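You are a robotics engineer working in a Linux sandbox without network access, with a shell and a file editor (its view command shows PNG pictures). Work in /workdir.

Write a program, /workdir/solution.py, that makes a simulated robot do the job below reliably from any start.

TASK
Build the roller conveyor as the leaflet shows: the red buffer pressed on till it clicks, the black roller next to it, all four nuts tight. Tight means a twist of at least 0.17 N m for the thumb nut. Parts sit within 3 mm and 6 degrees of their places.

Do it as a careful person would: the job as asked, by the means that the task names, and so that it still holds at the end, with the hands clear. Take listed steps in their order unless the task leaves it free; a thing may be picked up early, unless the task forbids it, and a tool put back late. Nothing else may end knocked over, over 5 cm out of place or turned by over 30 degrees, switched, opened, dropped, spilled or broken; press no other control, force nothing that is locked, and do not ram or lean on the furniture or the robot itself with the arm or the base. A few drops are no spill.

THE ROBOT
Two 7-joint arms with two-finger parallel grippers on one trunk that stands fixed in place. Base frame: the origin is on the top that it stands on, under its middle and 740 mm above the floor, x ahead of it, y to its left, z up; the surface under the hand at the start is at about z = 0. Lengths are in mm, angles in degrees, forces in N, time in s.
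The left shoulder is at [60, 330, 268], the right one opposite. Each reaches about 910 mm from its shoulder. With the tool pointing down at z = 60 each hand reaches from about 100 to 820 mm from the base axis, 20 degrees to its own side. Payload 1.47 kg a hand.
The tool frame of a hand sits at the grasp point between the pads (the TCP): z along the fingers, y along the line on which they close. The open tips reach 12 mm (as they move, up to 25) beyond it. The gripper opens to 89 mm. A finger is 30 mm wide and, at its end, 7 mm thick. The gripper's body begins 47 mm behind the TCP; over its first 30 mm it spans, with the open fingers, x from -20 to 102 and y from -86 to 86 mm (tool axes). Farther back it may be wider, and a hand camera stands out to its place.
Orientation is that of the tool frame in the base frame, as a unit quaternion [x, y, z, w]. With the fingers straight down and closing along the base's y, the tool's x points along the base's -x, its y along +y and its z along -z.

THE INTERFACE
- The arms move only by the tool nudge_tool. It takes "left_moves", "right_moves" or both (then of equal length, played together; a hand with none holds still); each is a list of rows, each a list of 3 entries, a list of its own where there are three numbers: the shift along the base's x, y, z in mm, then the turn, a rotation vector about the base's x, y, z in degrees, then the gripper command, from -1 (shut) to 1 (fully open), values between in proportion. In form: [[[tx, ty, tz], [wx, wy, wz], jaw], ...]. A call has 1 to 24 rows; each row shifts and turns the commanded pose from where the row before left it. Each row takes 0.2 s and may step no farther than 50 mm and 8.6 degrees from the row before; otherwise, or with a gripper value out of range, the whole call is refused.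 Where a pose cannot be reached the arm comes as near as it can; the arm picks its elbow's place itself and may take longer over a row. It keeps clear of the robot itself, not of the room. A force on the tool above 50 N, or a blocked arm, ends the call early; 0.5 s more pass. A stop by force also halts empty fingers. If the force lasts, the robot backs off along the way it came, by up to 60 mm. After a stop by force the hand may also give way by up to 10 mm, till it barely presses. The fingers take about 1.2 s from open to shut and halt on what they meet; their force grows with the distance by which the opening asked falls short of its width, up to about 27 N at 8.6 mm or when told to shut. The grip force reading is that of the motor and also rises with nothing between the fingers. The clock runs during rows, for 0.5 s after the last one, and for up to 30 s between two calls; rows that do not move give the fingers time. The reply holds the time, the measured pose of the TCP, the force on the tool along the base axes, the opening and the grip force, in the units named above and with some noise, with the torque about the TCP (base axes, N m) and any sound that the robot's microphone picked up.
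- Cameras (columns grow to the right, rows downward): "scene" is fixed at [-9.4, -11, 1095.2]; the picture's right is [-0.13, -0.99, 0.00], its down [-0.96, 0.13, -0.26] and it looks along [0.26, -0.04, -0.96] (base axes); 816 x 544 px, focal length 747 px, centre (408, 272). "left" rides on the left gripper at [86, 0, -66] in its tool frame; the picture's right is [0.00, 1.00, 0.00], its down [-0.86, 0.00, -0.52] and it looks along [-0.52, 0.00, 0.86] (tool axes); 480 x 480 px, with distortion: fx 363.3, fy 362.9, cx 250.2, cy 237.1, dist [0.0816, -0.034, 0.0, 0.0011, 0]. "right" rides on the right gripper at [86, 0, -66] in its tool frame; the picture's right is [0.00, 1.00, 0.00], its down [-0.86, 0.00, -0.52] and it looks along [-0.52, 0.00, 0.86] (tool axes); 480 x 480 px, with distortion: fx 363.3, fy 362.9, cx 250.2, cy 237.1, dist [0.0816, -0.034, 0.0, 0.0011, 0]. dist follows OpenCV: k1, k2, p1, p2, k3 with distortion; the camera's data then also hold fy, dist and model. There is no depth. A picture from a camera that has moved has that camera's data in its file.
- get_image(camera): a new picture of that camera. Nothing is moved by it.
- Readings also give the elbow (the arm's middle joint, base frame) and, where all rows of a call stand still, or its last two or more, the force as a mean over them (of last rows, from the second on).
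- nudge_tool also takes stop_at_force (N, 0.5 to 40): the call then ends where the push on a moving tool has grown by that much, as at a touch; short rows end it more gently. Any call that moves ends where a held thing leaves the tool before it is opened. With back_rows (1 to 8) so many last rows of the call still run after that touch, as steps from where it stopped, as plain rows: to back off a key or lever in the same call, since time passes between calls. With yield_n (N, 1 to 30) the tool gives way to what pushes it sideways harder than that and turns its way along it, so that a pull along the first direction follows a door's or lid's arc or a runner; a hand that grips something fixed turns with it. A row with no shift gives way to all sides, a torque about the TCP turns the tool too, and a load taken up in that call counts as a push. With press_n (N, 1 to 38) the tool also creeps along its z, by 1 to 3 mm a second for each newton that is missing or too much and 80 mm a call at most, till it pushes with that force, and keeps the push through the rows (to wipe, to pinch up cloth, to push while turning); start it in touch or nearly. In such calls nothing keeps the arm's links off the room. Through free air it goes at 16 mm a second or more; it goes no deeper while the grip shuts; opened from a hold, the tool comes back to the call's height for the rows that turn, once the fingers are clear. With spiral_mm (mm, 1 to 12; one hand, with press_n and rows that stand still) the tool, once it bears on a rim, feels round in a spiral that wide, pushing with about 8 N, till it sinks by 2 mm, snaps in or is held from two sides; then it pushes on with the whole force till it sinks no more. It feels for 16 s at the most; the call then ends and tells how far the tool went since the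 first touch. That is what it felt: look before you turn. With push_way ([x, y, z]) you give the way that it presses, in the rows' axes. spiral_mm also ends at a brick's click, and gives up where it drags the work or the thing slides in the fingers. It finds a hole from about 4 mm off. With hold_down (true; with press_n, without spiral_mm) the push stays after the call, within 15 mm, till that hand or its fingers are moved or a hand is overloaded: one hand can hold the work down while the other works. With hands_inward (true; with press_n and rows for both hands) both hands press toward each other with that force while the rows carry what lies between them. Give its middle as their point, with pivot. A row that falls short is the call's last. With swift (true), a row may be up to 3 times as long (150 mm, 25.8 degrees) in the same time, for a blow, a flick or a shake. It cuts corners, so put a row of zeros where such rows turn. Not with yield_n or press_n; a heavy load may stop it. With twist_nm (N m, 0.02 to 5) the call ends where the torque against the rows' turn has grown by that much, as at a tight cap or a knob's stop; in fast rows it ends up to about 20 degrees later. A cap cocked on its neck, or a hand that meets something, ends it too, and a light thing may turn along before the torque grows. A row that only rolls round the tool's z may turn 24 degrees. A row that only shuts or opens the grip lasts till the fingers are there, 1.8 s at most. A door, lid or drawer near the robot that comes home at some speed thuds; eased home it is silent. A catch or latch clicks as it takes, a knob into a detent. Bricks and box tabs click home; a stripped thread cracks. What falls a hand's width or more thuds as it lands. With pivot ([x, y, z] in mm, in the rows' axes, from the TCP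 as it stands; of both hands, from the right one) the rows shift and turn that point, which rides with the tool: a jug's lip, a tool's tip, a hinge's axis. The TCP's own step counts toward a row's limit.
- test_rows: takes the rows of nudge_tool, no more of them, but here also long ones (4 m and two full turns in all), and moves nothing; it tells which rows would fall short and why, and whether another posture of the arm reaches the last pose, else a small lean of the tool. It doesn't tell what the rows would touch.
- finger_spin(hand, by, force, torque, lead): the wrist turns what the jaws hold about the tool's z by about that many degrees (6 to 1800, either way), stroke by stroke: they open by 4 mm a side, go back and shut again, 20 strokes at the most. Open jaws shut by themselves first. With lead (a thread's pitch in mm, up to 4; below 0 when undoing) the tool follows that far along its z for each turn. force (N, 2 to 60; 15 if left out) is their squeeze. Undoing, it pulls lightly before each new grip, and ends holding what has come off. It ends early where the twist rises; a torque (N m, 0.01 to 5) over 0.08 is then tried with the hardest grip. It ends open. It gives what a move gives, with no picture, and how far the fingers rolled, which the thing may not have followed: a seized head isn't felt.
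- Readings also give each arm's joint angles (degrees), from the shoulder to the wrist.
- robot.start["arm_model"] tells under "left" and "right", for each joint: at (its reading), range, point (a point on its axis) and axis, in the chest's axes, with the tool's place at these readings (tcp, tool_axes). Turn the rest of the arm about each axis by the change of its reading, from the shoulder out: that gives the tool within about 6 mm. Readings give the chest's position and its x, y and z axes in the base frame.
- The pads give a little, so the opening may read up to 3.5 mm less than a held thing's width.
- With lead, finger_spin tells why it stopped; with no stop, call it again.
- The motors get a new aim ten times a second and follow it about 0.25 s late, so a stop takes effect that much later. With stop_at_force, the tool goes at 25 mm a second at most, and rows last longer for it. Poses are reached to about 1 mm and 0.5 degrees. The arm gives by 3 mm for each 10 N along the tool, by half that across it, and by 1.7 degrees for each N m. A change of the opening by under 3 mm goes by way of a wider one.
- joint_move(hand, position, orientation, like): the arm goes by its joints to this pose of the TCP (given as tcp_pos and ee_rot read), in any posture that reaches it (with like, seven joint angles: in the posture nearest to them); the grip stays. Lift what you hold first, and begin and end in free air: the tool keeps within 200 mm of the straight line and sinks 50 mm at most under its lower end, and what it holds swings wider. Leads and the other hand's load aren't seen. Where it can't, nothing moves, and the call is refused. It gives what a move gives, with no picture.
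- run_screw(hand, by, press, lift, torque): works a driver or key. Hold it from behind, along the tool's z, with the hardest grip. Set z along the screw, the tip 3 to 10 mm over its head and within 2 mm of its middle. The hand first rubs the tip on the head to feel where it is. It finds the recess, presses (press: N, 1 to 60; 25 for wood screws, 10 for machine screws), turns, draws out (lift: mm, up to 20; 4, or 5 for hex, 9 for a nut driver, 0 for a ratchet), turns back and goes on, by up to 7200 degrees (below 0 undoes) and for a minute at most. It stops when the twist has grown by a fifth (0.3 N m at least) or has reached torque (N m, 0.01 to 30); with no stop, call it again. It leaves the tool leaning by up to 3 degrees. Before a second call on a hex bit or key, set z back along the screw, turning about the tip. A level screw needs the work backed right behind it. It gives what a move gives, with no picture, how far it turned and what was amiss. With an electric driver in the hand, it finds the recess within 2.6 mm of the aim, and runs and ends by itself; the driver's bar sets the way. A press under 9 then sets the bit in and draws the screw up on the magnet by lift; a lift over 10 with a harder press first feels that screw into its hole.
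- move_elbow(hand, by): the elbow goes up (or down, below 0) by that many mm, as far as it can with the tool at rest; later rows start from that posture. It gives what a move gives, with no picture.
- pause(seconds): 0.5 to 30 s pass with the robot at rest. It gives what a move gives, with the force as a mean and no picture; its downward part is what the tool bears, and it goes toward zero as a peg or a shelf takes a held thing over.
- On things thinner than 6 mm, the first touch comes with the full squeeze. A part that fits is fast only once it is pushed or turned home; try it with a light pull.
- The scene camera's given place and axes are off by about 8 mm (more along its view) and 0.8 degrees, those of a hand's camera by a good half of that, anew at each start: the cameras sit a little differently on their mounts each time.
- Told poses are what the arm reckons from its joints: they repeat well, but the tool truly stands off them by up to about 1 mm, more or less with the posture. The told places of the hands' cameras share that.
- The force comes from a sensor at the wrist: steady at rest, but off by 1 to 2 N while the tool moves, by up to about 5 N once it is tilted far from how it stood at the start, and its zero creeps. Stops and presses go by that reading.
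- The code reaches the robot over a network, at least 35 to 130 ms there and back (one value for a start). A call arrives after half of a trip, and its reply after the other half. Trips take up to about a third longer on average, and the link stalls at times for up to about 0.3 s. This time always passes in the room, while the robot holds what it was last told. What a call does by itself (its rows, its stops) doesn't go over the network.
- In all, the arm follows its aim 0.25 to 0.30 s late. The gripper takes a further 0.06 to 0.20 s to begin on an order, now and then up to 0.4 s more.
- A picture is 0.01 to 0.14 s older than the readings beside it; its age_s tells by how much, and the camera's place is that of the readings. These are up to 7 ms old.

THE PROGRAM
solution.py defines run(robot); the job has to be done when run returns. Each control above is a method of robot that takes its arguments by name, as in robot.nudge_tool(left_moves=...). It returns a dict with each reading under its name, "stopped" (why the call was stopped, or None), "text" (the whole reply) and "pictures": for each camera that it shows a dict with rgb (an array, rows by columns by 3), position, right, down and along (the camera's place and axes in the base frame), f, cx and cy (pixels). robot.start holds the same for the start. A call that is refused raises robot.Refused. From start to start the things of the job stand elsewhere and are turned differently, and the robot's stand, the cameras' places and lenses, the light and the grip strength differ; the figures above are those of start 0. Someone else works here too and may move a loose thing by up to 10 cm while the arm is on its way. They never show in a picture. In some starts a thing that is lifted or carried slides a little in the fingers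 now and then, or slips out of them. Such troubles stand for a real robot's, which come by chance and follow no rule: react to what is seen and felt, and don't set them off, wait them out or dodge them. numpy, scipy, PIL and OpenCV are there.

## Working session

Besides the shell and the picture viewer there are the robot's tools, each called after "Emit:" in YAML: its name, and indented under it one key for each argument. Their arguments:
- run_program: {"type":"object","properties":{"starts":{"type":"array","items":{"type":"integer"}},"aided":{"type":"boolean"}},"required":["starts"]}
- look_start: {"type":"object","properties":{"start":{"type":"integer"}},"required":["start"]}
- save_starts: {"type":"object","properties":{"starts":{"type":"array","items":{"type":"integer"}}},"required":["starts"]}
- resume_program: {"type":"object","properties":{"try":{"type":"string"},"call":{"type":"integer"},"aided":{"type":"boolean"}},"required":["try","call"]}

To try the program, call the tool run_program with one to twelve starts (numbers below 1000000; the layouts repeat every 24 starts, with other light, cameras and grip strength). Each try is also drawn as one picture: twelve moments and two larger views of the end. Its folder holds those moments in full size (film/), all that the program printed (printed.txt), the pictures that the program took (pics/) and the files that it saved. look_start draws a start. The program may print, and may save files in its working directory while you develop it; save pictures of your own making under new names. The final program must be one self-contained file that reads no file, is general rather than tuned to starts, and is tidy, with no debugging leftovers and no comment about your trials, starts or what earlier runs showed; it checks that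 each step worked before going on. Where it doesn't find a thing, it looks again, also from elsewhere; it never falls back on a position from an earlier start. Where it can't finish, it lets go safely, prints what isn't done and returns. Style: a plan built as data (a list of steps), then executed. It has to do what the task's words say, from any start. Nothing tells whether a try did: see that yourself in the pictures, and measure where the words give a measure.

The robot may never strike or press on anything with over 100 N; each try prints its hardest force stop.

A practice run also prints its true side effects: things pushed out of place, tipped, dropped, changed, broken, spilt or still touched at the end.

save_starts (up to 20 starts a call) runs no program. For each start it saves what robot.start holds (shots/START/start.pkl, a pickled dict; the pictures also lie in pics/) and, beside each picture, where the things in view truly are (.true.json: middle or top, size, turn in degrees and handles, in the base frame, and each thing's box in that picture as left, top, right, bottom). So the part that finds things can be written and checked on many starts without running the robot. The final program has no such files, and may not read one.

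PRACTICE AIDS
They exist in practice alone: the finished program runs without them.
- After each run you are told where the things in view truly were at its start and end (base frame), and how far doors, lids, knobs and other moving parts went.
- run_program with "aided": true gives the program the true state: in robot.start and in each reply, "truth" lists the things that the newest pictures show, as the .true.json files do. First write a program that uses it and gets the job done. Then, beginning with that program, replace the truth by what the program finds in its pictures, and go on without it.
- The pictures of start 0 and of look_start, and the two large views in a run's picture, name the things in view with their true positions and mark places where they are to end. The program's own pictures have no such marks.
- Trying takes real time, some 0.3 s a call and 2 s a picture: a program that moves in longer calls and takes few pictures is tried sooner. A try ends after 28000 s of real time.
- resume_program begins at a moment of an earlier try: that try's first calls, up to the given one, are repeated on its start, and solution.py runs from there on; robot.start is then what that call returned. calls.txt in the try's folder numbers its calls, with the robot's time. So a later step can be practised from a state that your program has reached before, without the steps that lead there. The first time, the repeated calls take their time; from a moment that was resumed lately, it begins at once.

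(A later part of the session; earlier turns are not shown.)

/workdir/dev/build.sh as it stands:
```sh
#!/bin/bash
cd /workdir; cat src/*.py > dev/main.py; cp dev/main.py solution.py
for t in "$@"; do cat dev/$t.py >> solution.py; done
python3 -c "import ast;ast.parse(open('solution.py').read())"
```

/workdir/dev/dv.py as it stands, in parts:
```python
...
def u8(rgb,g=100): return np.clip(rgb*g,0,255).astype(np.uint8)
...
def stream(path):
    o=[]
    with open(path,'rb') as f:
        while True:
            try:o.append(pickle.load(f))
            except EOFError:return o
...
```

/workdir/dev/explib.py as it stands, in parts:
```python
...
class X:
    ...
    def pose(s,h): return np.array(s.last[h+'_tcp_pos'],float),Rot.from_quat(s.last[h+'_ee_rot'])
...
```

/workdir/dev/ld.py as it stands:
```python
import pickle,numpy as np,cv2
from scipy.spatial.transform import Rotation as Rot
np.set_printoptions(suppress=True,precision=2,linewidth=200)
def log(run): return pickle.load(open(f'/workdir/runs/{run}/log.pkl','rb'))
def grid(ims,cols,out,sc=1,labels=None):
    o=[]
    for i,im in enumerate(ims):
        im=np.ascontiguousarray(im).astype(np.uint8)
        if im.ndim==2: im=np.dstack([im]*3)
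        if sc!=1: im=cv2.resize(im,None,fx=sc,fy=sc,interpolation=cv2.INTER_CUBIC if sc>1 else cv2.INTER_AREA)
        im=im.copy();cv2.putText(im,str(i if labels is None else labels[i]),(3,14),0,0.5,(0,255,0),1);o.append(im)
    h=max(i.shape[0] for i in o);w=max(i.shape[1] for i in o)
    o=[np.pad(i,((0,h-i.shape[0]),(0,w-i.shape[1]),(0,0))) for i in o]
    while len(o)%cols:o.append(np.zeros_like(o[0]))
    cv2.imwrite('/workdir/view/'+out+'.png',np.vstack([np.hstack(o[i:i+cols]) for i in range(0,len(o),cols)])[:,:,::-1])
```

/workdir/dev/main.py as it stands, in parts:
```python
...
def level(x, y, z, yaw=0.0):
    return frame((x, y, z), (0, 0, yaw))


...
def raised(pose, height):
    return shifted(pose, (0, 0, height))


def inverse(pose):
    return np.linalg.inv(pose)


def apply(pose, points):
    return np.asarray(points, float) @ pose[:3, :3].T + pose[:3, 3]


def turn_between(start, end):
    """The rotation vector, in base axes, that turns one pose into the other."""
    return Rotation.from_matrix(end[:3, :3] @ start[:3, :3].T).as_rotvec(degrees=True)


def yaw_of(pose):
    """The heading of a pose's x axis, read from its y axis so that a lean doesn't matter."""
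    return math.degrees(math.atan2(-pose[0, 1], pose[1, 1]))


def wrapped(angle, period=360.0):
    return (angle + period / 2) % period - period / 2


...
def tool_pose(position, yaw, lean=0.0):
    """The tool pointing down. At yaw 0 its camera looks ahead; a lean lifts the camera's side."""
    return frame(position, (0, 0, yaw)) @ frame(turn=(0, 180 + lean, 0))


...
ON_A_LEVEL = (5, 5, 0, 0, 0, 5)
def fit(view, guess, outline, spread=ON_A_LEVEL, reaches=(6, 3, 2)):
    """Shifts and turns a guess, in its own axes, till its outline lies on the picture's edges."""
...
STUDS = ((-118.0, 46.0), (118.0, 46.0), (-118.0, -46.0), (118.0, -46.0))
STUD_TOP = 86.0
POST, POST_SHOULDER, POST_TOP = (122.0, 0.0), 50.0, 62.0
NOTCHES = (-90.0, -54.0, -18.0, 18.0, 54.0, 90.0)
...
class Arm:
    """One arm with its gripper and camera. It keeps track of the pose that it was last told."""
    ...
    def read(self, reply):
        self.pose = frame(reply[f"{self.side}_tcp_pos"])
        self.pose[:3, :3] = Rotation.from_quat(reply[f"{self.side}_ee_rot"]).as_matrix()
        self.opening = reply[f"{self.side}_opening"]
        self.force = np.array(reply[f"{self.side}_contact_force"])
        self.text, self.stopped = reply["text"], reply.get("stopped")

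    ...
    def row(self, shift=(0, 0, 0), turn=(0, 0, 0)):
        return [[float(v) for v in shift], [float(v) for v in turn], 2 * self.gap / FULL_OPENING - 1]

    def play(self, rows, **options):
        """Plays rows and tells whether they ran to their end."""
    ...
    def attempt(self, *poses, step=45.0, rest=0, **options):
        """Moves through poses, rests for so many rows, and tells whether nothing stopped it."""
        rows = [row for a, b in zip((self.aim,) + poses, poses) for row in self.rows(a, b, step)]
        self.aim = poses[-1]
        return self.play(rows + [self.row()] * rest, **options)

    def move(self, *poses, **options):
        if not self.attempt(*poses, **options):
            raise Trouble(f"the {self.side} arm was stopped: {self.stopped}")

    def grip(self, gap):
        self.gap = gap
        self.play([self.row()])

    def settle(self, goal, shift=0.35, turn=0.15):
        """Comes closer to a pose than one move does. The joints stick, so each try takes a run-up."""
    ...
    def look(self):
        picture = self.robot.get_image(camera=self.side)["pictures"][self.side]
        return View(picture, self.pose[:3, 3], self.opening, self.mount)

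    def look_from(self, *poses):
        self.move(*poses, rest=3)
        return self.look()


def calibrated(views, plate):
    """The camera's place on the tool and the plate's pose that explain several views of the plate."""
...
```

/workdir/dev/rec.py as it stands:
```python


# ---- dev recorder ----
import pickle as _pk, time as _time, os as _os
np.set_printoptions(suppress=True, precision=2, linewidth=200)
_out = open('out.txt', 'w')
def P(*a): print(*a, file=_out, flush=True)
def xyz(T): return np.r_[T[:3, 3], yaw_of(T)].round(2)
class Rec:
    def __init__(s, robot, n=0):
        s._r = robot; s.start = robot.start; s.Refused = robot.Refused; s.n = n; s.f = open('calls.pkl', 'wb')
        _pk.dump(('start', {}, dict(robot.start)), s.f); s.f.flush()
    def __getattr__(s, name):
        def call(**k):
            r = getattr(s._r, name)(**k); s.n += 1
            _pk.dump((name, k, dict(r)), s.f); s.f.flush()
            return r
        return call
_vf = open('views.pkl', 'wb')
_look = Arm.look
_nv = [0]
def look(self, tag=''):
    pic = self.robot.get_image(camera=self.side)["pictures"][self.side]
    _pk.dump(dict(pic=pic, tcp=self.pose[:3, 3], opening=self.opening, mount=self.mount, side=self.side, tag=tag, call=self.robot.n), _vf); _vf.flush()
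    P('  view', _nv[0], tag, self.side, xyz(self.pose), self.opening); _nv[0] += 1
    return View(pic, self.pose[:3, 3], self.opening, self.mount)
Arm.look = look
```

View /workdir/view/a.png

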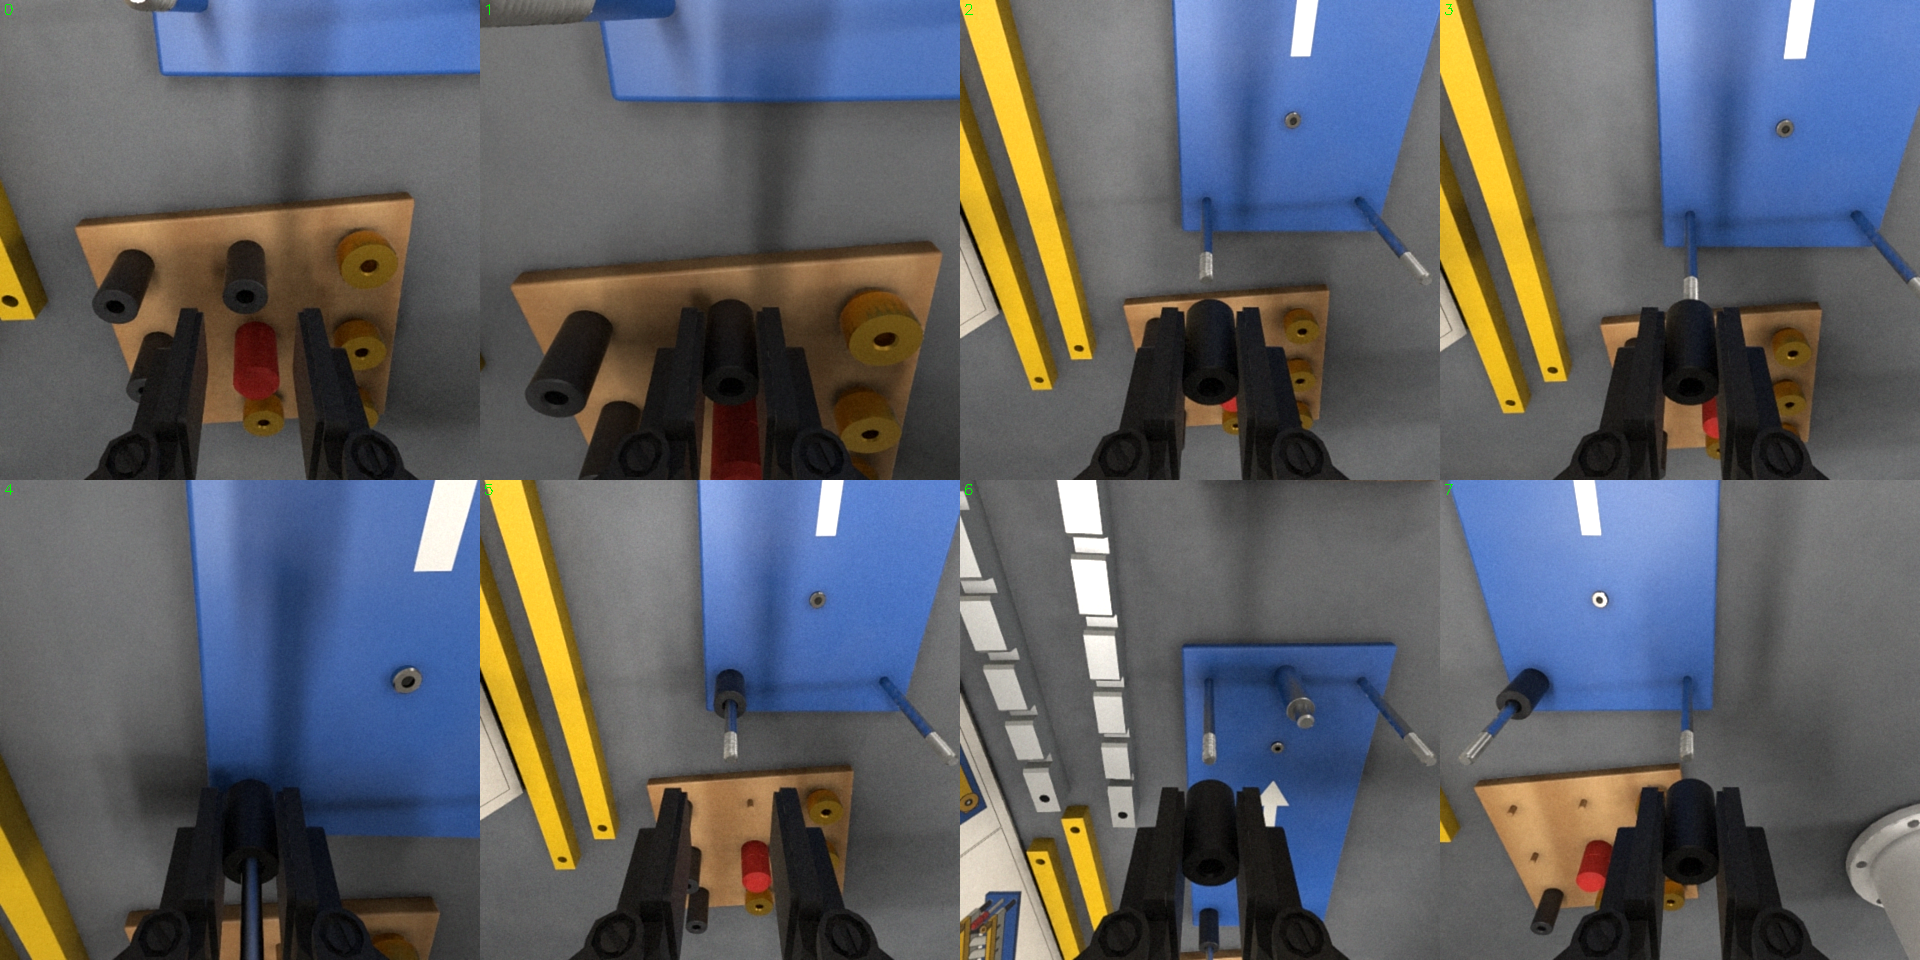

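```bash
cd /workdir && cat > dev/ex.py <<'E'

def calibrate(arm):
    s=arm.outward
    if s>0: plan=(((330,130,160),20),((330,-30,160),20),((300,20,160),90),((300,160,160),90),((290,45,160),180),((300,-50,160),265))
    else: plan=(((330,-40,160),-20),((330,120,160),-20),((300,70,160),-90),((300,-70,160),-90),((290,45,160),-180),((300,140,160),-265))
    V=[arm.look_from(tool_pose(p,y)) for p,y in plan]
    arm.mount,arm.plate,q=calibrated(V,level(302,45,0,-90))
    P('calib',arm.side,xyz(arm.plate),q,arm.mount[:3,3])
def save(name,arms,**k):
    _pk.dump(dict(n=arms[0].robot.n,arms=[{a:b for a,b in vars(x).items() if a!='robot'} for x in arms],**k),open(name+'.pkl','wb'));P('SAVE',name,arms[0].robot.n,_time.time()-T0)
def load(robot,path):
    d=_pk.load(open('/workdir/runs/'+path+'.pkl','rb'));robot=Rec(robot,d['n']);A=[]
    for s in d['arms']:
        a=Arm.__new__(Arm);vars(a).update(s);a.robot=robot;A.append(a)
    return A
T0=_time.time()
def st(a,tag=''): P(tag,xyz(a.pose),'open',a.opening,'F',a.force,'|',(a.stopped or '')[:90], '|', [l for l in a.text.split('\n') if 'sound' in l.lower() or 'hear' in l.lower() or 'click' in l.lower()])
def rv(T): return Rotation.from_matrix(T[:3,:3]).as_rotvec(degrees=True).round(2)
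def bar(a,guess,outline,yaw,off,zt,ty,half,seat):
    a.gap=28
    def grasp(B):
        p=apply(B,(0,0,0))+off*np.array([-math.cos(math.radians(yaw)),-math.sin(math.radians(yaw)),0])
        d=wrapped(yaw_of(B)-yaw,180);p=B[:3,3]-off*np.array([math.cos(math.radians(yaw+d)),math.sin(math.radians(yaw+d)),0])
        return tool_pose((*p[:2],zt),yaw+d)
    T=grasp(guess)
    a.move(raised(a.aim,max(0,160-a.aim[2,3])),raised(T,130),raised(T,70),rest=3);v=a.look('bar before')
    f=fit(v,guess,outline,ON_A_LEVEL,(10,5,2));P('bar',xyz(f.pose),f.quality)
    T=grasp(f.pose);a.attempt(raised(T,20),step=15);a.attempt(T,step=5,rest=2,stop_at_force=5);st(a,'down')
    a.grip(0);st(a,'grip');v=a.look('gripped')
    h=inverse(v.tool)@f.pose
    def inh(tag):
        v=a.look(tag);g=fit(v,v.tool@h,outline,(3,1,3,1,3,1));h2=inverse(v.tool)@g.pose;P('held',h2[:3,3],rv(inverse(h)@h2),g.quality,g.visible);return h2
    P('h',h[:3,3],rv(h))
    a.attempt(raised(T,30),step=8,rest=2);st(a,'lift');inh('lifted')
    d=wrapped(yaw_of(a.plate)-yaw,180)
    c=apply(a.plate,(0,ty,0))-off*np.array([math.cos(math.radians(yaw+d)),math.sin(math.radians(yaw+d)),0])
    G=tool_pose((*c[:2],STUD_TOP+zt+2),yaw+d)
    a.move(raised(T,110),raised(G,20),step=30,rest=3);inh('over')
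    a.settle(G);st(a,'settled');P('miss',G[:3,3]-a.pose[:3,3],turn_between(a.pose,G));inh('settled')
    a.attempt(raised(a.aim,-10),step=2,stop_at_force=4);st(a,'enter')
    a.attempt(raised(a.aim,seat+zt-3-a.aim[2,3]),step=5,stop_at_force=5);st(a,'seat');inh('seated')
    a.grip(24);a.move(raised(a.aim,80),step=25,rest=2);st(a,'up');a.look('after')
E
cat > dev/e2.py <<'E'
def run(robot):
    L,R=load(robot,'009_start21/sleeves')
    calibrate(L)
    L.move(tool_pose((330,330,300),60))
    calibrate(R)
    bar(R,level(406,-94,11,-92),rail_outline,90,0,28.5,-46,11,38)
    bar(R,level(463,-110,11,-88),rail_outline,90,40,28.5,46,11,38)
    save('rails',(L,R))
    for k,p in enumerate([(297,-191),(296,-233),(295,-317),(294,-359),(293,-401),(295,-275)]):
        a=R;a.gap=28;T=tool_pose((*p,35),-181)
        a.move(raised(a.aim,max(0,160-a.aim[2,3])),raised(T,125),raised(T,60),rest=3)
        if k in(0,5):a.look('roller before')
        a.attempt(raised(T,20),step=15);a.attempt(T,step=5,rest=2,stop_at_force=5);st(a,'down')
        a.grip(0);st(a,'grip')
        a.attempt(raised(T,30),step=8)
        G=tool_pose(apply(a.plate,(NOTCHES[k],0,71)),yaw_of(a.plate)-90)
        a.move(raised(T,100),raised(G,64),raised(G,20),step=30,rest=3);a.look('roller over')
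        a.attempt(raised(G,-3),step=3,stop_at_force=4);st(a,'seat')
        if k in(0,5):a.look('seated')
        a.grip(26);a.move(raised(a.aim,70),step=25,rest=2);st(a,'up')
    a.look('after')
    save('rollers',(L,R))
E
dev/build.sh rec ex e2
```

```text
(no output)
```

Emit:
resume_program:
  try: "009_start21"
  call: 92

```text
start 21: the program ran to its end; ended at 358 s after 135 calls; force stops 0; side effects: none; picture: runs/010_start21/film.png
truly, at the start (base frame, mm): leg sleeve middle [333.0, 261.0, 24.0], turned -85.0 degrees; leg sleeve middle [375.0, 369.0, 24.0], turned -85.0 degrees; leg sleeve middle [380.0, 318.0, 24.0], turned -85.0 degrees; leg sleeve middle [385.0, 266.0, 24.0], turned -85.0 degrees; side rail middle [406.0, -94.0, 11.0], turned -92.0 degrees; guide bar middle [447.0, 165.0, 7.0], turned -89.0 degrees; side rail middle [463.0, -110.0, 11.0], turned -88.0 degrees; guide bar middle [482.0, 200.0, 7.0], turned -90.0 degrees; steel roller middle [297.0, -191.0, 18.0], turned -91.0 degrees; steel roller middle [296.0, -233.0, 18.0], turned -91.0 degrees; steel roller middle [295.0, -317.0, 18.0], turned -91.0 degrees; steel roller middle [294.0, -359.0, 18.0], turned -91.0 degrees; steel roller middle [293.0, -401.0, 18.0], turned -91.0 degrees; brake roller middle [295.0, -275.0, 18.0], turned -91.0 degrees; thumb nut middle [272.0, 360.0, 17.0], turned -85.0 degrees; thumb nut middle [277.0, 308.0, 17.0], turned -85.0 degrees
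truly, at the end (base frame, mm): leg sleeve middle [348.0, 164.0, 23.0], turned -85.0 degrees; leg sleeve middle [256.0, -73.0, 23.0], turned -84.0 degrees; leg sleeve middle [256.0, 163.0, 23.0], turned -84.0 degrees; leg sleeve middle [348.0, -73.0, 23.0], turned -84.0 degrees; side rail middle [256.0, 45.0, 49.0], turned -90.0 degrees; guide bar middle [447.0, 165.0, 7.0], turned -89.0 degrees; side rail middle [348.0, 45.0, 49.0], turned -90.0 degrees; guide bar middle [482.0, 200.0, 7.0], turned -90.0 degrees; steel roller middle [303.0, 134.0, 54.0], turned -90.0 degrees; steel roller middle [302.0, 99.0, 54.0], turned -90.0 degrees; steel roller middle [301.0, 63.0, 54.0], turned -90.0 degrees; steel roller middle [302.0, 27.0, 54.0], turned -90.0 degrees; steel roller middle [301.0, -8.0, 54.0], turned -90.0 degrees; brake roller middle [302.0, -46.0, 54.0], turned -90.0 degrees; thumb nut middle [272.0, 360.0, 17.0], turned -85.0 degrees; thumb nut middle [277.0, 308.0, 17.0], turned -85.0 degrees
```

```bash
cd /workdir; cat runs/010*/out.txt | cut -c1-160
```

```text
  view 0  left [329.6  131.5  159.8   19.81] 28.1
  view 1  left [330.   -29.   160.    19.92] 28.1
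  view 2  left [300.1   21.4  160.5   89.84] 28.1
  view 3  left [300.   161.7  159.9   90.08] 28.1
  view 4  left [290.1   45.8  160.3  179.89] 28.1
  view 5  left [300.4  -48.3  160.2  -94.94] 28.1
calib left [301.97  44.72   0.   -90.04] 0.94716618635927 [ 94.92  -0.07 -65.24]
  view 6  right [329.7  -41.4  160.1  -20.15] 88.8
  view 7  right [329.5  119.3  159.1  -20.17] 88.8
  view 8  right [300.2   68.4  158.8  -90.16] 88.8
  view 9  right [300.   -70.6  159.5  -90.32] 88.8
  view 10  right [290.1   44.2  158.8  179.89] 88.8
  view 11  right [300.1  139.   159.2   94.78] 88.8
calib right [301.92  44.78   0.   -89.99] 0.9366963402571711 [ 86.02   4.56 -63.29]
  view 12 bar before right [406.2  -95.2   98.4   87.73] 27.6
bar [405.63 -94.28  11.   -91.54] 0.8507462686567164
down [405.8  -95.4   27.8   88.38] open 27.6 F [-0.2  0.3  0.2] |  | []
grip [405.7  -95.5   27.8   88.38] open 16.1 F [-0.6  0.3  0.3] |  | []
  view 13 gripped right [405.7  -95.5   27.8   88.38] 16.1
h [-1.35  0.1  16.79] [-179.99    0.21   -0.72]
lift [405.6  -95.7   58.1   88.38] open 16.1 F [-0.4  0.6 -2.2] |  | []
  view 14 lifted right [405.6  -95.7   58.1   88.38] 16.1
held [-1.35  0.12 16.65] [-0.02 -0.25 -0.02] 0.7087378640776699 103
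  view 15 over right [255.9   43.6  136.2   89.84] 16.1
held [-1.33  0.09 16.64] [ 0.1  -0.26 -0.05] 0.7766990291262136 103
settled [255.8   44.6  116.3   89.84] open 16.1 F [-0.1  0.7 -1.9] |  | []
miss [0.12 0.17 0.2 ] [-0.24 -0.08  0.17]
  view 16 settled right [255.8   44.6  116.3   89.84] 16.1
held [-1.33  0.1  16.64] [ 0.01 -0.27 -0.07] 0.7475728155339806 103
enter [255.7   44.3  114.    89.92] open 16.1 F [-0.3  0.3 -2. ] | stopped in row 4 (right hand): the force on the tool changed by as much as was asked; the  | 
seat [255.8   44.3  113.9   89.92] open 16.1 F [-0.2  0.3 -2.3] | stopped in row 2 (right hand): the force on the tool changed by as much as was asked; the  | [
  view 17 seated right [255.8   44.3  113.9   89.92] 16.1
held [-1.35  0.11 16.62] [ 0.06 -0.46 -0.08] 0.7281553398058253 103
up [255.7   44.7  194.    89.84] open 23.5 F [-0.1  0.1  0.1] |  | []
  view 18 after right [255.7   44.7  194.    89.84] 23.5
  view 19 bar before right [ 464.1  -149.5    97.3    91.94] 27.6
bar [ 462.8  -110.49   11.    -88.28] 0.8823529411764706
down [ 463.6  -150.3    27.4    91.94] open 27.6 F [0.  0.3 0.3] |  | []
grip [ 463.6  -150.4    27.4    91.78] open 16.1 F [-0.3  0.7  0.2] |  | []
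  view 20 gripped right [ 463.6  -150.4    27.4    91.78] 16.1
h [-39.85  -0.46  16.57] [179.97   0.16  -0.37]
lift [ 463.3  -150.3    57.1    91.94] open 16.1 F [-0.1  0.3 -2.1] |  | []
  view 21 lifted right [ 463.3  -150.3    57.1    91.94] 16.1
held [-39.91  -0.04  16.69] [ 0.47 -0.2   0.05] 0.8062015503875969 129
  view 22 over right [347.3    5.1  136.2   90.16] 16.1
held [-39.91   0.1   16.69] [ 0.39 -0.19  0.12] 0.7131782945736435 129
settled [348.     5.2  116.3   90.16] open 16.1 F [-0.3  0.2 -1.9] |  | []
miss [-0.07 -0.42  0.2 ] [ 0.08  0.08 -0.16]
  view 23 settled right [348.     5.2  116.3   90.16] 16.1
held [-39.91   0.08  16.69] [ 0.35 -0.2   0.12] 0.7054263565891473 129
enter [347.7    4.8  106.6   90.16] open 16.1 F [-0.3  0.2 -1.8] |  | []
seat [348.     5.6   65.7   90.16] open 16.1 F [-0.1  0.7 -1.5] | stopped in row 9 (right hand): the force on the tool changed by as much as was asked; the  | [
  view 24 seated right [348.     5.6   65.7   90.16] 16.1
held [-39.85  -0.01  16.57] [0.38 0.01 0.09] 0.8 130
up [348.3    5.   145.7   90.16] open 23.5 F [-0.2  0.1 -0.1] |  | []
  view 25 after right [348.3    5.   145.7   90.16] 23.5
SAVE rails 162 321.6309630870819
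  view 26 roller before right [ 296.5  -191.5    94.9   178.85] 27.6
down [ 297.1  -191.6    35.    178.97] open 27.6 F [0.1 0.1 0.1] |  | []
grip [ 297.1  -191.4    35.    178.97] open 19.2 F [0.  0.8 0. ] |  | []
  view 27 roller over right [301.7  133.5   91.   179.89] 19.2
seat [ 302.5  134.7   70.8 -180. ] open 19.2 F [-0.3  0.8  0.9] | stopped in row 8 (right hand): the force on the tool changed by as much as was asked; the  | [
  view 28 seated right [ 302.5  134.7   70.8 -180. ] 19.2
up [301.6  133.6  140.6  179.89] open 25.9 F [-0.1  0.2  0.1] |  | []
down [ 295.9  -234.3    35.    179.08] open 28.1 F [0.  0.4 0.2] |  | []
grip [ 295.9  -233.9    35.1   178.97] open 19.2 F [0.1 2.4 1. ] |  | []
  view 29 roller over right [301.6   96.6   90.7  179.54] 19.2
seat [301.4   97.7   71.4  179.66] open 19.2 F [0.  1.3 1. ] | stopped in row 8 (right hand): the force on the tool changed by as much as was asked; the  | []
up [301.5   97.2  140.9  179.66] open 25.9 F [0.  0.3 0.3] |  | []
down [ 295.2  -317.9    34.9   179.31] open 28.1 F [ 0.1  0.4 -0.1] |  | []
grip [ 295.2  -317.8    34.8   179.31] open 19.2 F [0.  1.2 0.1] |  | []
  view 30 roller over right [ 301.9    61.2    90.8  -179.77] 19.2
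seat [ 301.6    62.1    70.8  -179.77] open 19.2 F [0.5 0.8 0.1] | stopped in row 8 (right hand): the force on the tool changed by as much as was asked; the  | 
up [ 302.     61.7   140.3  -179.77] open 25.9 F [-0.2  0.4  0.1] |  | []
down [ 293.8  -359.2    34.8   179.08] open 27.6 F [-0.3  0.3  0. ] |  | []
grip [ 293.8  -359.2    34.9   179.08] open 19.2 F [0.2 0.  0.2] |  | []
  view 31 roller over right [301.5  26.7  91.3 180. ] 19.2
seat [302.2   26.8   70.7  179.89] open 19.2 F [-0.4  0.5  0.5] | stopped in row 8 (right hand): the force on the tool changed by as much as was asked; the  | [
up [301.7   26.9  140.5  179.89] open 25.9 F [-0.1  0.3  0. ] |  | []
down [ 292.9 -401.    35.3  179.2] open 28.1 F [0.1 0.4 0.1] |  | []
grip [ 292.9 -401.1   35.2  179.2] open 19.2 F [ 0.2 -0.1  0.1] |  | []
  view 32 roller over right [ 301.3    -9.     91.1  -179.89] 19.2
seat [ 301.3    -8.9    71.2  -179.89] open 19.2 F [0.  0.1 0.4] | stopped in row 8 (right hand): the force on the tool changed by as much as was asked; the  | 
up [ 301.     -9.7   141.2  -179.89] open 25.9 F [ 0.   0.1 -0.1] |  | []
  view 33 roller before right [ 294.4  -275.6    95.1   179.08] 28.1
down [ 294.2  -275.3    35.4   179.08] open 28.1 F [ 0.1  0.3 -0.2] |  | []
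grip [ 294.2  -275.2    35.4   179.08] open 19.2 F [ 0.   0.6 -0.2] |  | []
  view 34 roller over right [ 302.   -46.3   91.2 -180. ] 19.2
seat [ 301.6  -45.8   71.2 -180. ] open 19.2 F [0.1 0.1 1.1] | stopped in row 8 (right hand): the force on the tool changed by as much as was asked; the  | []
  view 35 seated right [ 301.6  -45.8   71.2 -180. ] 19.2
up [ 301.3  -45.5  141.4 -180. ] open 25.9 F [ 0.1  0.6 -0.2] |  | []
  view 36 after right [ 301.3  -45.5  141.4 -180. ] 25.9
SAVE rollers 227 513.566573381424
```

```bash
cd /workdir/dev; python3 - <<'E'
from dv import *
V=rv('010_start21')
grid([u8(V[i].rgb) for i in (12,16,23,24,26,27,35,36)],4,'a')
C=stream('/workdir/runs/010_start21/calls.pkl')
print(C[-3][2]['text'])
E
```

```text
clock: 356.2
left_tcp_pos: [330.3, 331.4, 299.9]
left_ee_rot: [-0.5, 0.866, 0.003, -0.002]
left_contact_force: [0.0, -0.3, -0.3]
left_mean force: [-0.05, -0.37, -0.14]
left_moment: [0.05, -0.01, 0.0]
left_opening: 28.1
left_finger_force: 0.1
left_joint angles: [55.6, -55.6, -35.2, 138.1, -28.3, 92.0, -87.0]
left_elbow: [-38.0, 527.0, 468.9]
right_tcp_pos: [301.6, -45.8, 71.1]
right_ee_rot: [1.0, 0.0, -0.001, 0.002]
right_contact_force: [0.0, 0.3, 0.2]
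right_mean force: [0.02, 0.33, 0.38]
right_moment: [-0.05, 0.0, 0.0]
right_opening: 25.9
right_finger_force: 0.2
right_joint angles: [137.1, -34.6, -89.4, 144.6, -49.6, 48.3, 85.9]
right_elbow: [216.9, -405.0, 509.0]
right joints allow a turn about the tool's z of: [120.0, -270.0]
chest position: [0.0, -0.0, 267.8]
chest axes: [[1.0, 0.0, 0.0], [0.0, 1.0, 0.0], [0.0, 0.0, 1.0]]
```

View /workdir/view/a.png

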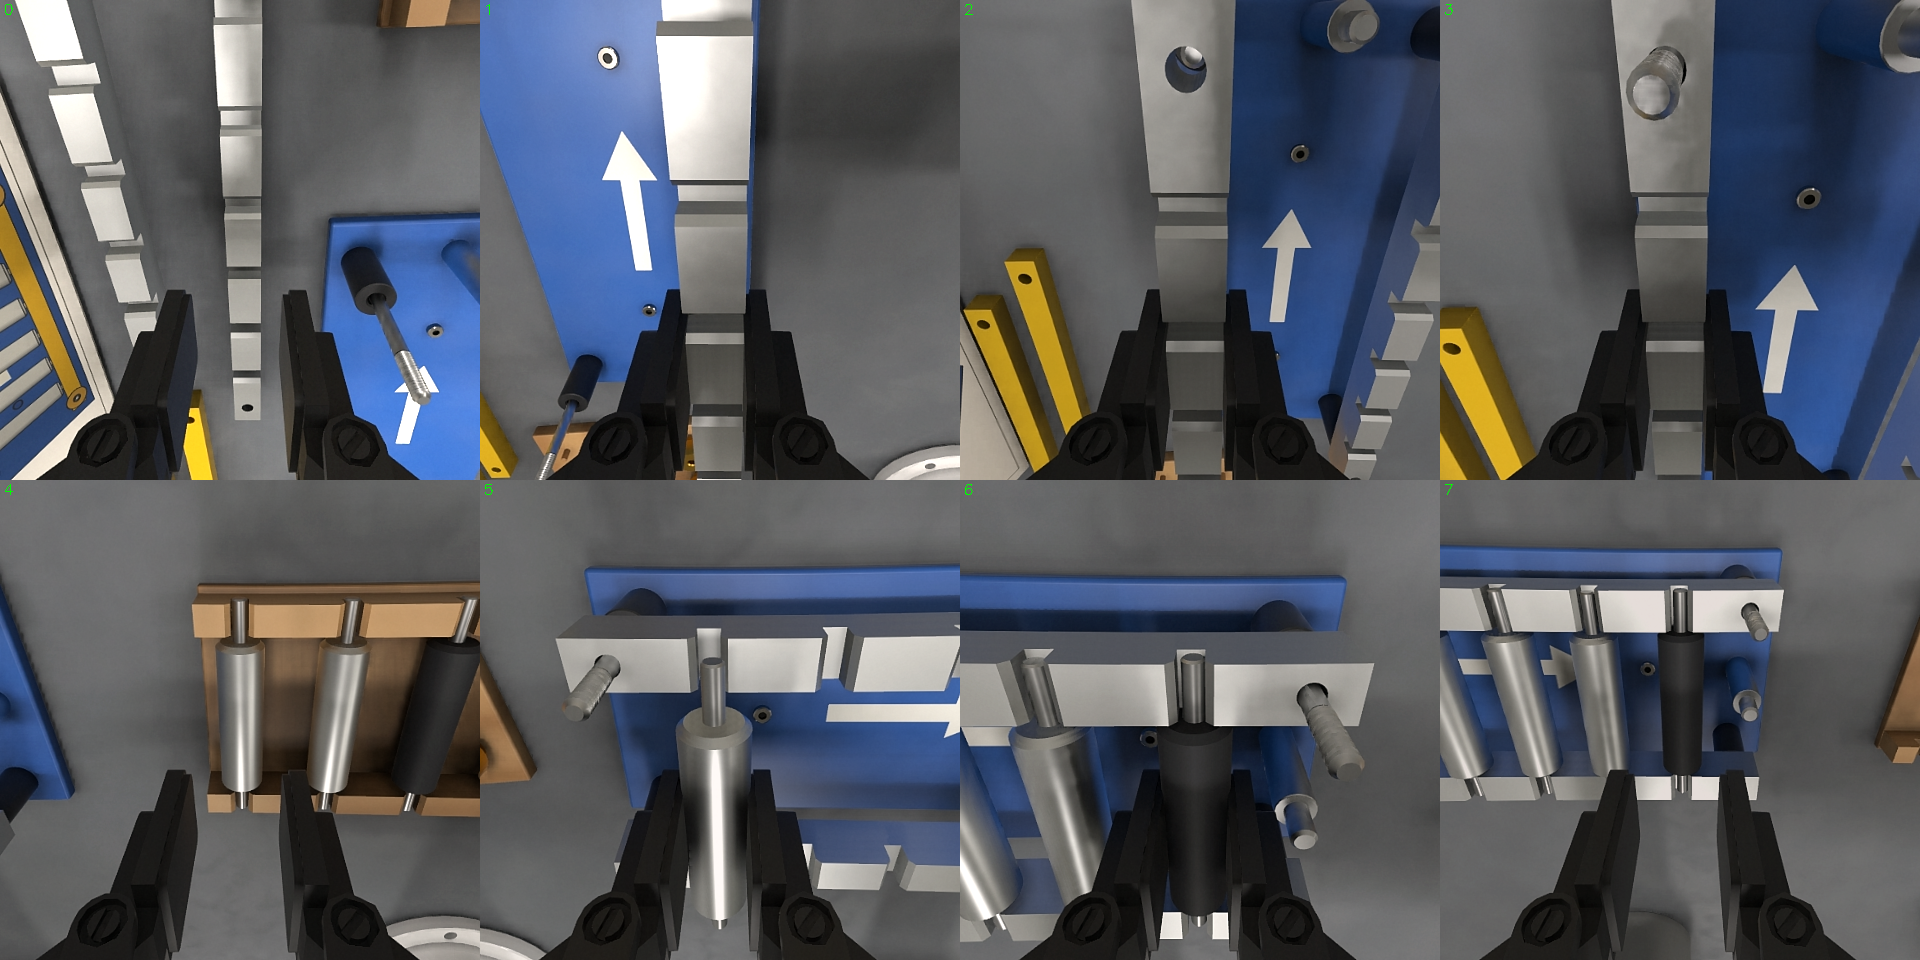

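```bash
cd /workdir && python3 - <<'E'
s=open('dev/rec.py').read()
s=s.replace("r = getattr(s._r, name)(**k); s.n += 1\n            _pk.dump((name, k, dict(r)), s.f)","t = _time.time(); r = getattr(s._r, name)(**k); s.n += 1\n            _pk.dump((name, k, dict(r, wall=_time.time()-t)), s.f)")
open('dev/rec.py','w').write(s)
E
cat > dev/e3.py <<'E'
def extra(a): return [l for l in a.text.split('\n') if not l.startswith(('left_','right_','chest','clock'))]
def run(robot):
    L,R=load(robot,'010_start21/rollers')
    R.move(raised(R.aim,50),tool_pose((330,-330,300),-120))
    a=L;a.gap=34;T=tool_pose((328,313,41.5),180)
    a.move(raised(T,110),raised(T,40),rest=3);v=a.look('buffer before')
    f=fit(v,level(328,313,24),buffer_outline,(5,5,0,0,0,0),(10,5,2));P('buffer',xyz(f.pose),f.quality)
    T=tool_pose((328.3,313,41.5),90)
    a.move(raised(T,40),rest=3);v=a.look('buffer before')
    f=fit(v,level(328,313,24),buffer_outline,(5,5,0,0,0,0),(10,5,2));P('buffer',xyz(f.pose),f.quality)
    a.move(T,step=15,rest=2);st(a,'down');a.grip(0);st(a,'grip');a.attempt(raised(T,35),step=8);st(a,'lift')
    G=tool_pose(apply(a.plate,(*POST,62+32.5+2)),90)
    a.move(raised(T,100),raised(G,45),raised(G,10),step=30,rest=3);a.look('over')
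    a.settle(G);st(a,'settled')
    a.attempt(raised(a.aim,-20),step=1,stop_at_force=4);st(a,'touch');P(extra(a));a.look('touch')
    a.play([a.row()]*8,press_n=15);st(a,'press15');P(extra(a))
    a.play([a.row()]*8,press_n=30);st(a,'press30');P(extra(a));a.look('pressed')
    a.aim=a.pose
    a.attempt(raised(a.aim,4),step=1,stop_at_force=4);st(a,'pull');P(extra(a))
    a.grip(34);a.move(raised(a.aim,50),step=25,rest=2);st(a,'up');a.look('after')
    save('buffer',(L,R))
    bar(L,level(447,165,7,-89),guide_outline,270,40,29,-46,7,60)
    bar(L,level(482,200,7,-90),guide_outline,270,40,29,46,7,60)
    save('guides',(L,R))
    a.gap=36;T=tool_pose((282,256,36.5),90)
    a.move(raised(a.aim,20),raised(T,130),raised(T,40),rest=3);v=a.look('nut before')
    a.move(T,step=15,rest=2);st(a,'down');a.grip(0);st(a,'grip');a.attempt(raised(T,35),step=8);st(a,'lift')
    G=tool_pose(apply(a.plate,(*STUDS[2],86+27.5+2)),90)
    a.move(raised(T,100),raised(G,20),step=30,rest=3);a.look('over')
    a.settle(G);st(a,'settled')
    a.attempt(raised(a.aim,-14),step=1,stop_at_force=3);st(a,'touch');P(extra(a));a.look('touch')
    save('nut',(L,R))
    a.read(a.robot.finger_spin(hand='left',by=720,lead=1.0,torque=0.25));st(a,'spin');P(extra(a));a.look('spun')
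    save('spun',(L,R))
E
dev/build.sh rec ex e3
```

```text
(no output)
```

Emit:
resume_program:
  try: "010_start21"
  call: 227

```text
start 21: the program ran to its end; ended at 517 s after 80 calls; force stops 0; side effects: none; picture: runs/011_start21/film.png
truly, at the start (base frame, mm): leg sleeve middle [333.0, 261.0, 24.0], turned -85.0 degrees; leg sleeve middle [375.0, 369.0, 24.0], turned -85.0 degrees; leg sleeve middle [380.0, 318.0, 24.0], turned -85.0 degrees; leg sleeve middle [385.0, 266.0, 24.0], turned -85.0 degrees; side rail middle [406.0, -94.0, 11.0], turned -92.0 degrees; guide bar middle [447.0, 165.0, 7.0], turned -89.0 degrees; side rail middle [463.0, -110.0, 11.0], turned -88.0 degrees; guide bar middle [482.0, 200.0, 7.0], turned -90.0 degrees; steel roller middle [297.0, -191.0, 18.0], turned -91.0 degrees; steel roller middle [296.0, -233.0, 18.0], turned -91.0 degrees; steel roller middle [295.0, -317.0, 18.0], turned -91.0 degrees; steel roller middle [294.0, -359.0, 18.0], turned -91.0 degrees; steel roller middle [293.0, -401.0, 18.0], turned -91.0 degrees; brake roller middle [295.0, -275.0, 18.0], turned -91.0 degrees; thumb nut middle [272.0, 360.0, 17.0], turned -85.0 degrees; thumb nut middle [277.0, 308.0, 17.0], turned -85.0 degrees
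truly, at the end (base frame, mm): leg sleeve middle [348.0, 164.0, 23.0], turned -85.0 degrees; leg sleeve middle [256.0, -73.0, 23.0], turned -84.0 degrees; leg sleeve middle [348.0, -73.0, 23.0], turned -84.0 degrees; side rail middle [255.0, 45.0, 49.0], turned -90.0 degrees; guide bar middle [255.0, 46.0, 67.0], turned -90.0 degrees; side rail middle [348.0, 45.0, 49.0], turned -90.0 degrees; guide bar middle [445.0, 240.0, 7.0], turned -94.0 degrees; steel roller middle [302.0, 134.0, 54.0], turned -90.0 degrees; steel roller middle [300.0, 99.0, 54.0], turned -90.0 degrees; steel roller middle [301.0, 63.0, 54.0], turned -90.0 degrees; steel roller middle [301.0, 27.0, 54.0], turned -90.0 degrees; steel roller middle [301.0, -8.0, 54.0], turned -90.0 degrees; brake roller middle [302.0, -46.0, 54.0], turned -90.0 degrees; thumb nut middle [272.0, 360.0, 17.0], turned -85.0 degrees; thumb nut middle [277.0, 308.0, 17.0], turned -85.0 degrees; thumb nut middle [256.0, 163.0, 86.0], turned -83.0 degrees
```

```bash
cd /workdir; cat runs/011*/out.txt | cut -c1-330
```

```text
  view 0 buffer before left [ 327.9  315.1   81.4 -180. ] 34.1
buffer [327.36 312.59  24.    -0.  ] 0.6987951807228916
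  view 1 buffer before left [328.8 315.   81.3  90. ] 34.1
buffer [328.41 313.79  24.    -0.  ] 0.7349397590361446
down [328.6 315.2  41.5  90. ] open 34.1 F [ 0.  -0.2 -0.3] |  | []
grip [328.6 315.2  41.5  90. ] open 22.1 F [ 0.1 -0.6 -0.1] |  | []
lift [328.6 315.4  76.7  90. ] open 22.1 F [ 0.1 -0.3 -0.3] |  | []
  view 2 over left [301.9 -75.9 107.   90. ] 22.1
settled [302.1 -77.4  96.3  90. ] open 22.1 F [ 0.1 -0.3 -0.3] |  | []
touch [302.2 -77.7  94.9  90. ] open 22.1 F [ 0.1 -0.5  0.4] | stopped in row 5 (left hand): the force on the tool changed by as much as was asked; the c | []
["left joints allow a turn about the tool's z of: [150.0, -240.0]", "stopped in row 5 (left hand): the force on the tool changed by as much as was asked; the commanded pose now lies on the row's line, as far along as the tool got"]
  view 3 touch left [302.2 -77.7  94.9  90. ] 22.1
press15 [302.6 -80.4  92.6  90. ] open 21.6 F [-1.5  0.9 14.9] |  | []
["left joints allow a turn about the tool's z of: [150.0, -240.0]"]
press30 [301.9  -84.    83.    89.92] open 21.1 F [-5.   1.9 26.7] |  | []
["left joints allow a turn about the tool's z of: [150.0, -240.0]"]
  view 4 pressed left [301.9  -84.    83.    89.92] 21.1
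pull [301.8  -84.    83.2   89.84] open 21.1 F [-0.1  0.   1.1] | stopped in row 2 (left hand): the force on the tool changed by as much as was asked; the c | []
["left joints allow a turn about the tool's z of: [150.0, -240.0]", "stopped in row 2 (left hand): the force on the tool changed by as much as was asked; the commanded pose now lies on the row's line, as far along as the tool got"]
up [301.7  -83.9  133.4   89.84] open 33.6 F [ 0.1 -0.3 -0.3] |  | []
  view 5 after left [301.7  -83.9  133.4   89.84] 33.6
SAVE buffer 250 350.9768707752228
  view 6 bar before left [446.8  204.9  100.   -89.03] 27.6
bar [446.74 164.97   7.   -89.12] 1.0
down [447.2  204.    31.3  -89.03] open 27.6 F [-0.1 -0.2  0.4] | stopped in row 6 (left hand): the force on the tool changed by as much as was asked; the c | []
grip [447.1  204.    31.4  -89.03] open 16.1 F [-0.3  0.4  1.6] |  | []
  view 7 gripped left [447.1  204.    31.4  -89.03] 16.1
h [-38.99  -0.94  24.45] [  -0.01 -179.92    0.07]
lift [445.9  205.    58.6  -89.03] open 16.1 F [ 0.  -0.3 -0.7] |  | []
  view 8 lifted left [445.9  205.    58.6  -89.03] 16.1
held [-38.93  -0.15  25.37] [-0.13  0.18 -0.13] 0.8571428571428571 140
  view 9 over left [255.7  85.1 137.4 -90. ] 16.1
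held [-38.96  -0.13  25.49] [-0.16  0.31 -0.1 ] 0.7872340425531915 141
settled [255.8   84.7  117.4  -89.92] open 16.1 F [ 0.2 -0.3 -0.9] |  | []
miss [ 0.2   0.05 -0.4 ] [ 0.24  0.08 -0.12]
  view 10 settled left [255.8   84.7  117.4  -89.92] 16.1
held [-38.9   -0.09  25.49] [-0.16  0.32 -0.06] 0.7278911564625851 147
enter [255.7   84.8  107.3  -89.92] open 16.1 F [ 0.2 -0.2 -0.6] |  | []
seat [256.4   84.7   91.4  -89.92] open 16.1 F [ 0.1 -0.1 -0.3] | stopped in row 5 (left hand): the force on the tool changed by as much as was asked; the c | []
  view 11 seated left [256.4   84.7   91.4  -89.92] 16.1
held [-38.96  -0.08  25.27] [-0.26 -0.   -0.05] 0.7551020408163265 147
up [255.7   84.9  171.   -89.92] open 24.0 F [ 0.1 -0.1 -0.2] |  | []
  view 12 after left [255.7   84.9  171.   -89.92] 24.0
  view 13 bar before left [481.2  240.4   98.9  -89.92] 28.1
bar [481.74 199.48   7.   -90.06] 0.9876543209876543
down [480.9 239.6  41.8 -90. ] open 28.1 F [ 0.1 -0.2  0. ] | stopped in row 3 (left hand): the force on the tool changed by as much as was asked; the c | []
grip [480.9 239.7  41.8 -90. ] open 0.0 F [ 0.1 -0.4 -0.1] |  | []
  view 14 gripped left [480.9 239.7  41.8 -90. ] 0.0
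h [-40.13   0.86  34.9 ] [   0.14 -179.86    0.09]
lift [481.8 239.6  58.9 -90. ] open 0.0 F [ 0.1 -0.5 -0.3] |  | []
  view 15 lifted left [481.8 239.6  58.9 -90. ] 0.0
held [-40.13   0.86  34.9 ] [ 0. -0. -0.] 0.0 95
  view 16 over left [348.    84.6  136.5  -90.32] 0.0
held [-39.79   2.84  35.42] [-0.24  1.36  0.36] 0.20408163265306123 98
settled [348.1  84.6 116.8 -90. ] open 0.0 F [ 0.  -0.5 -0.3] |  | []
miss [-0.1   0.09  0.2 ] [-0.08 -0.08 -0.04]
  view 17 settled left [348.1  84.6 116.8 -90. ] 0.0
held [-39.01   1.42  37.49] [0.03 2.28 0.05] 0.29591836734693877 98
enter [347.8  84.7 106.8 -90. ] open 0.0 F [ 0.1 -0.3  0. ] |  | []
seat [348.   84.6  86.1 -90. ] open 0.0 F [ 0.1 -0.1 -0.1] |  | []
  view 18 seated left [348.   84.6  86.1 -90. ] 0.0
held [-39.76  -0.3   29.89] [ 0.01 -1.62  0.18] 0.7263157894736842 95
up [347.8  85.1 165.9 -90. ] open 24.0 F [ 0.2 -0.5 -0.2] |  | []
  view 19 after left [347.8  85.1 165.9 -90. ] 24.0
SAVE guides 292 440.2337248325348
  view 20 nut before left [281.8 256.3  76.1  90. ] 36.0
down [282.  256.2  36.   90. ] open 36.0 F [ 0.2 -0.4 -0.1] |  | []
grip [282.  256.2  35.9  90. ] open 23.5 F [ 0.1 -0.4  0. ] |  | []
lift [281.9 256.7  71.9  90. ] open 23.5 F [ 0.2 -0.4 -0.7] |  | []
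  view 21 over left [255.8  163.1  135.7   90.16] 23.5
settled [255.9  162.8  115.2   89.92] open 23.5 F [ 0.4 -0.4 -0.6] |  | []
touch [255.9  163.   107.1   89.92] open 23.5 F [ 0.  -0.4  0.1] | stopped in row 10 (left hand): the force on the tool changed by as much as was asked; the  | []
["left joints allow a turn about the tool's z of: [180.0, -270.0]", "stopped in row 10 (left hand): the force on the tool changed by as much as was asked; the commanded pose now lies on the row's line, as far along as the tool got"]
  view 22 touch left [255.9  163.   107.1   89.92] 23.5
SAVE nut 305 472.74926495552063
spin [256.1  163.8  104.8   89.68] open 35.5 F [ 0.2 -0.4 -0.1] |  | []
['fingers rolled: 720.0', 'strokes: 6']
  view 23 spun left [256.1  163.8  104.8   89.68] 35.5
SAVE spun 307 537.4670145511627
```

```bash
cd /workdir/dev; python3 - <<'E'
from dv import *
V=rv('011_start21')
grid([u8(V[i].rgb) for i in (2,3,4,5,7,14,22,23)],4,'a')
C=stream('/workdir/runs/011_start21/calls.pkl')
t0=C[0][2]['clock']
import collections
tot=collections.defaultdict(lambda:[0,0,0])
for n,k,r in C[1:]:
    t=r.get('clock',t0);a=tot[n];a[0]+=1;a[1]+=r['wall'];a[2]+=t-t0;t0=t
print(dict(tot))
print([(n,round(r['wall'],1),r.get('clock')) for n,k,r in C[1:30]])
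E
```

```text
{'nudge_tool': [55, 153.9011266231537, 109.40000000000003], 'get_image': [24, 31.145236492156982, 0.0], 'finger_spin': [1, 63.157976388931274, 49.49999999999994]}
[('nudge_tool', 3.2, 360.7), ('nudge_tool', 4.7, 365.2), ('get_image', 1.7, None), ('nudge_tool', 3.7, 368.7), ('get_image', 1.2, None), ('nudge_tool', 1.9, 370.4), ('nudge_tool', 2.5, 371.8), ('nudge_tool', 3.0, 373.4), ('nudge_tool', 8.8, 378.4), ('get_image', 1.2, None), ('nudge_tool', 2.3, 379.9), ('nudge_tool', 2.2, 381.3), ('nudge_tool', 2.3, 382.7), ('nudge_tool', 2.2, 384.1), ('nudge_tool', 2.5, 385.7), ('get_image', 1.8, None), ('nudge_tool', 4.1, 387.9), ('nudge_tool', 4.4, 390.1), ('get_image', 2.4, None), ('nudge_tool', 1.8, 391.2), ('nudge_tool', 1.6, 392.4), ('nudge_tool', 1.7, 393.8), ('get_image', 1.1, None), ('nudge_tool', 6.0, 399.5), ('nudge_tool', 1.5, 400.9), ('get_image', 1.3, None), ('nudge_tool', 1.6, 402.4), ('nudge_tool', 1.9, 404.1), ('nudge_tool', 2.2, 405.5)]
```

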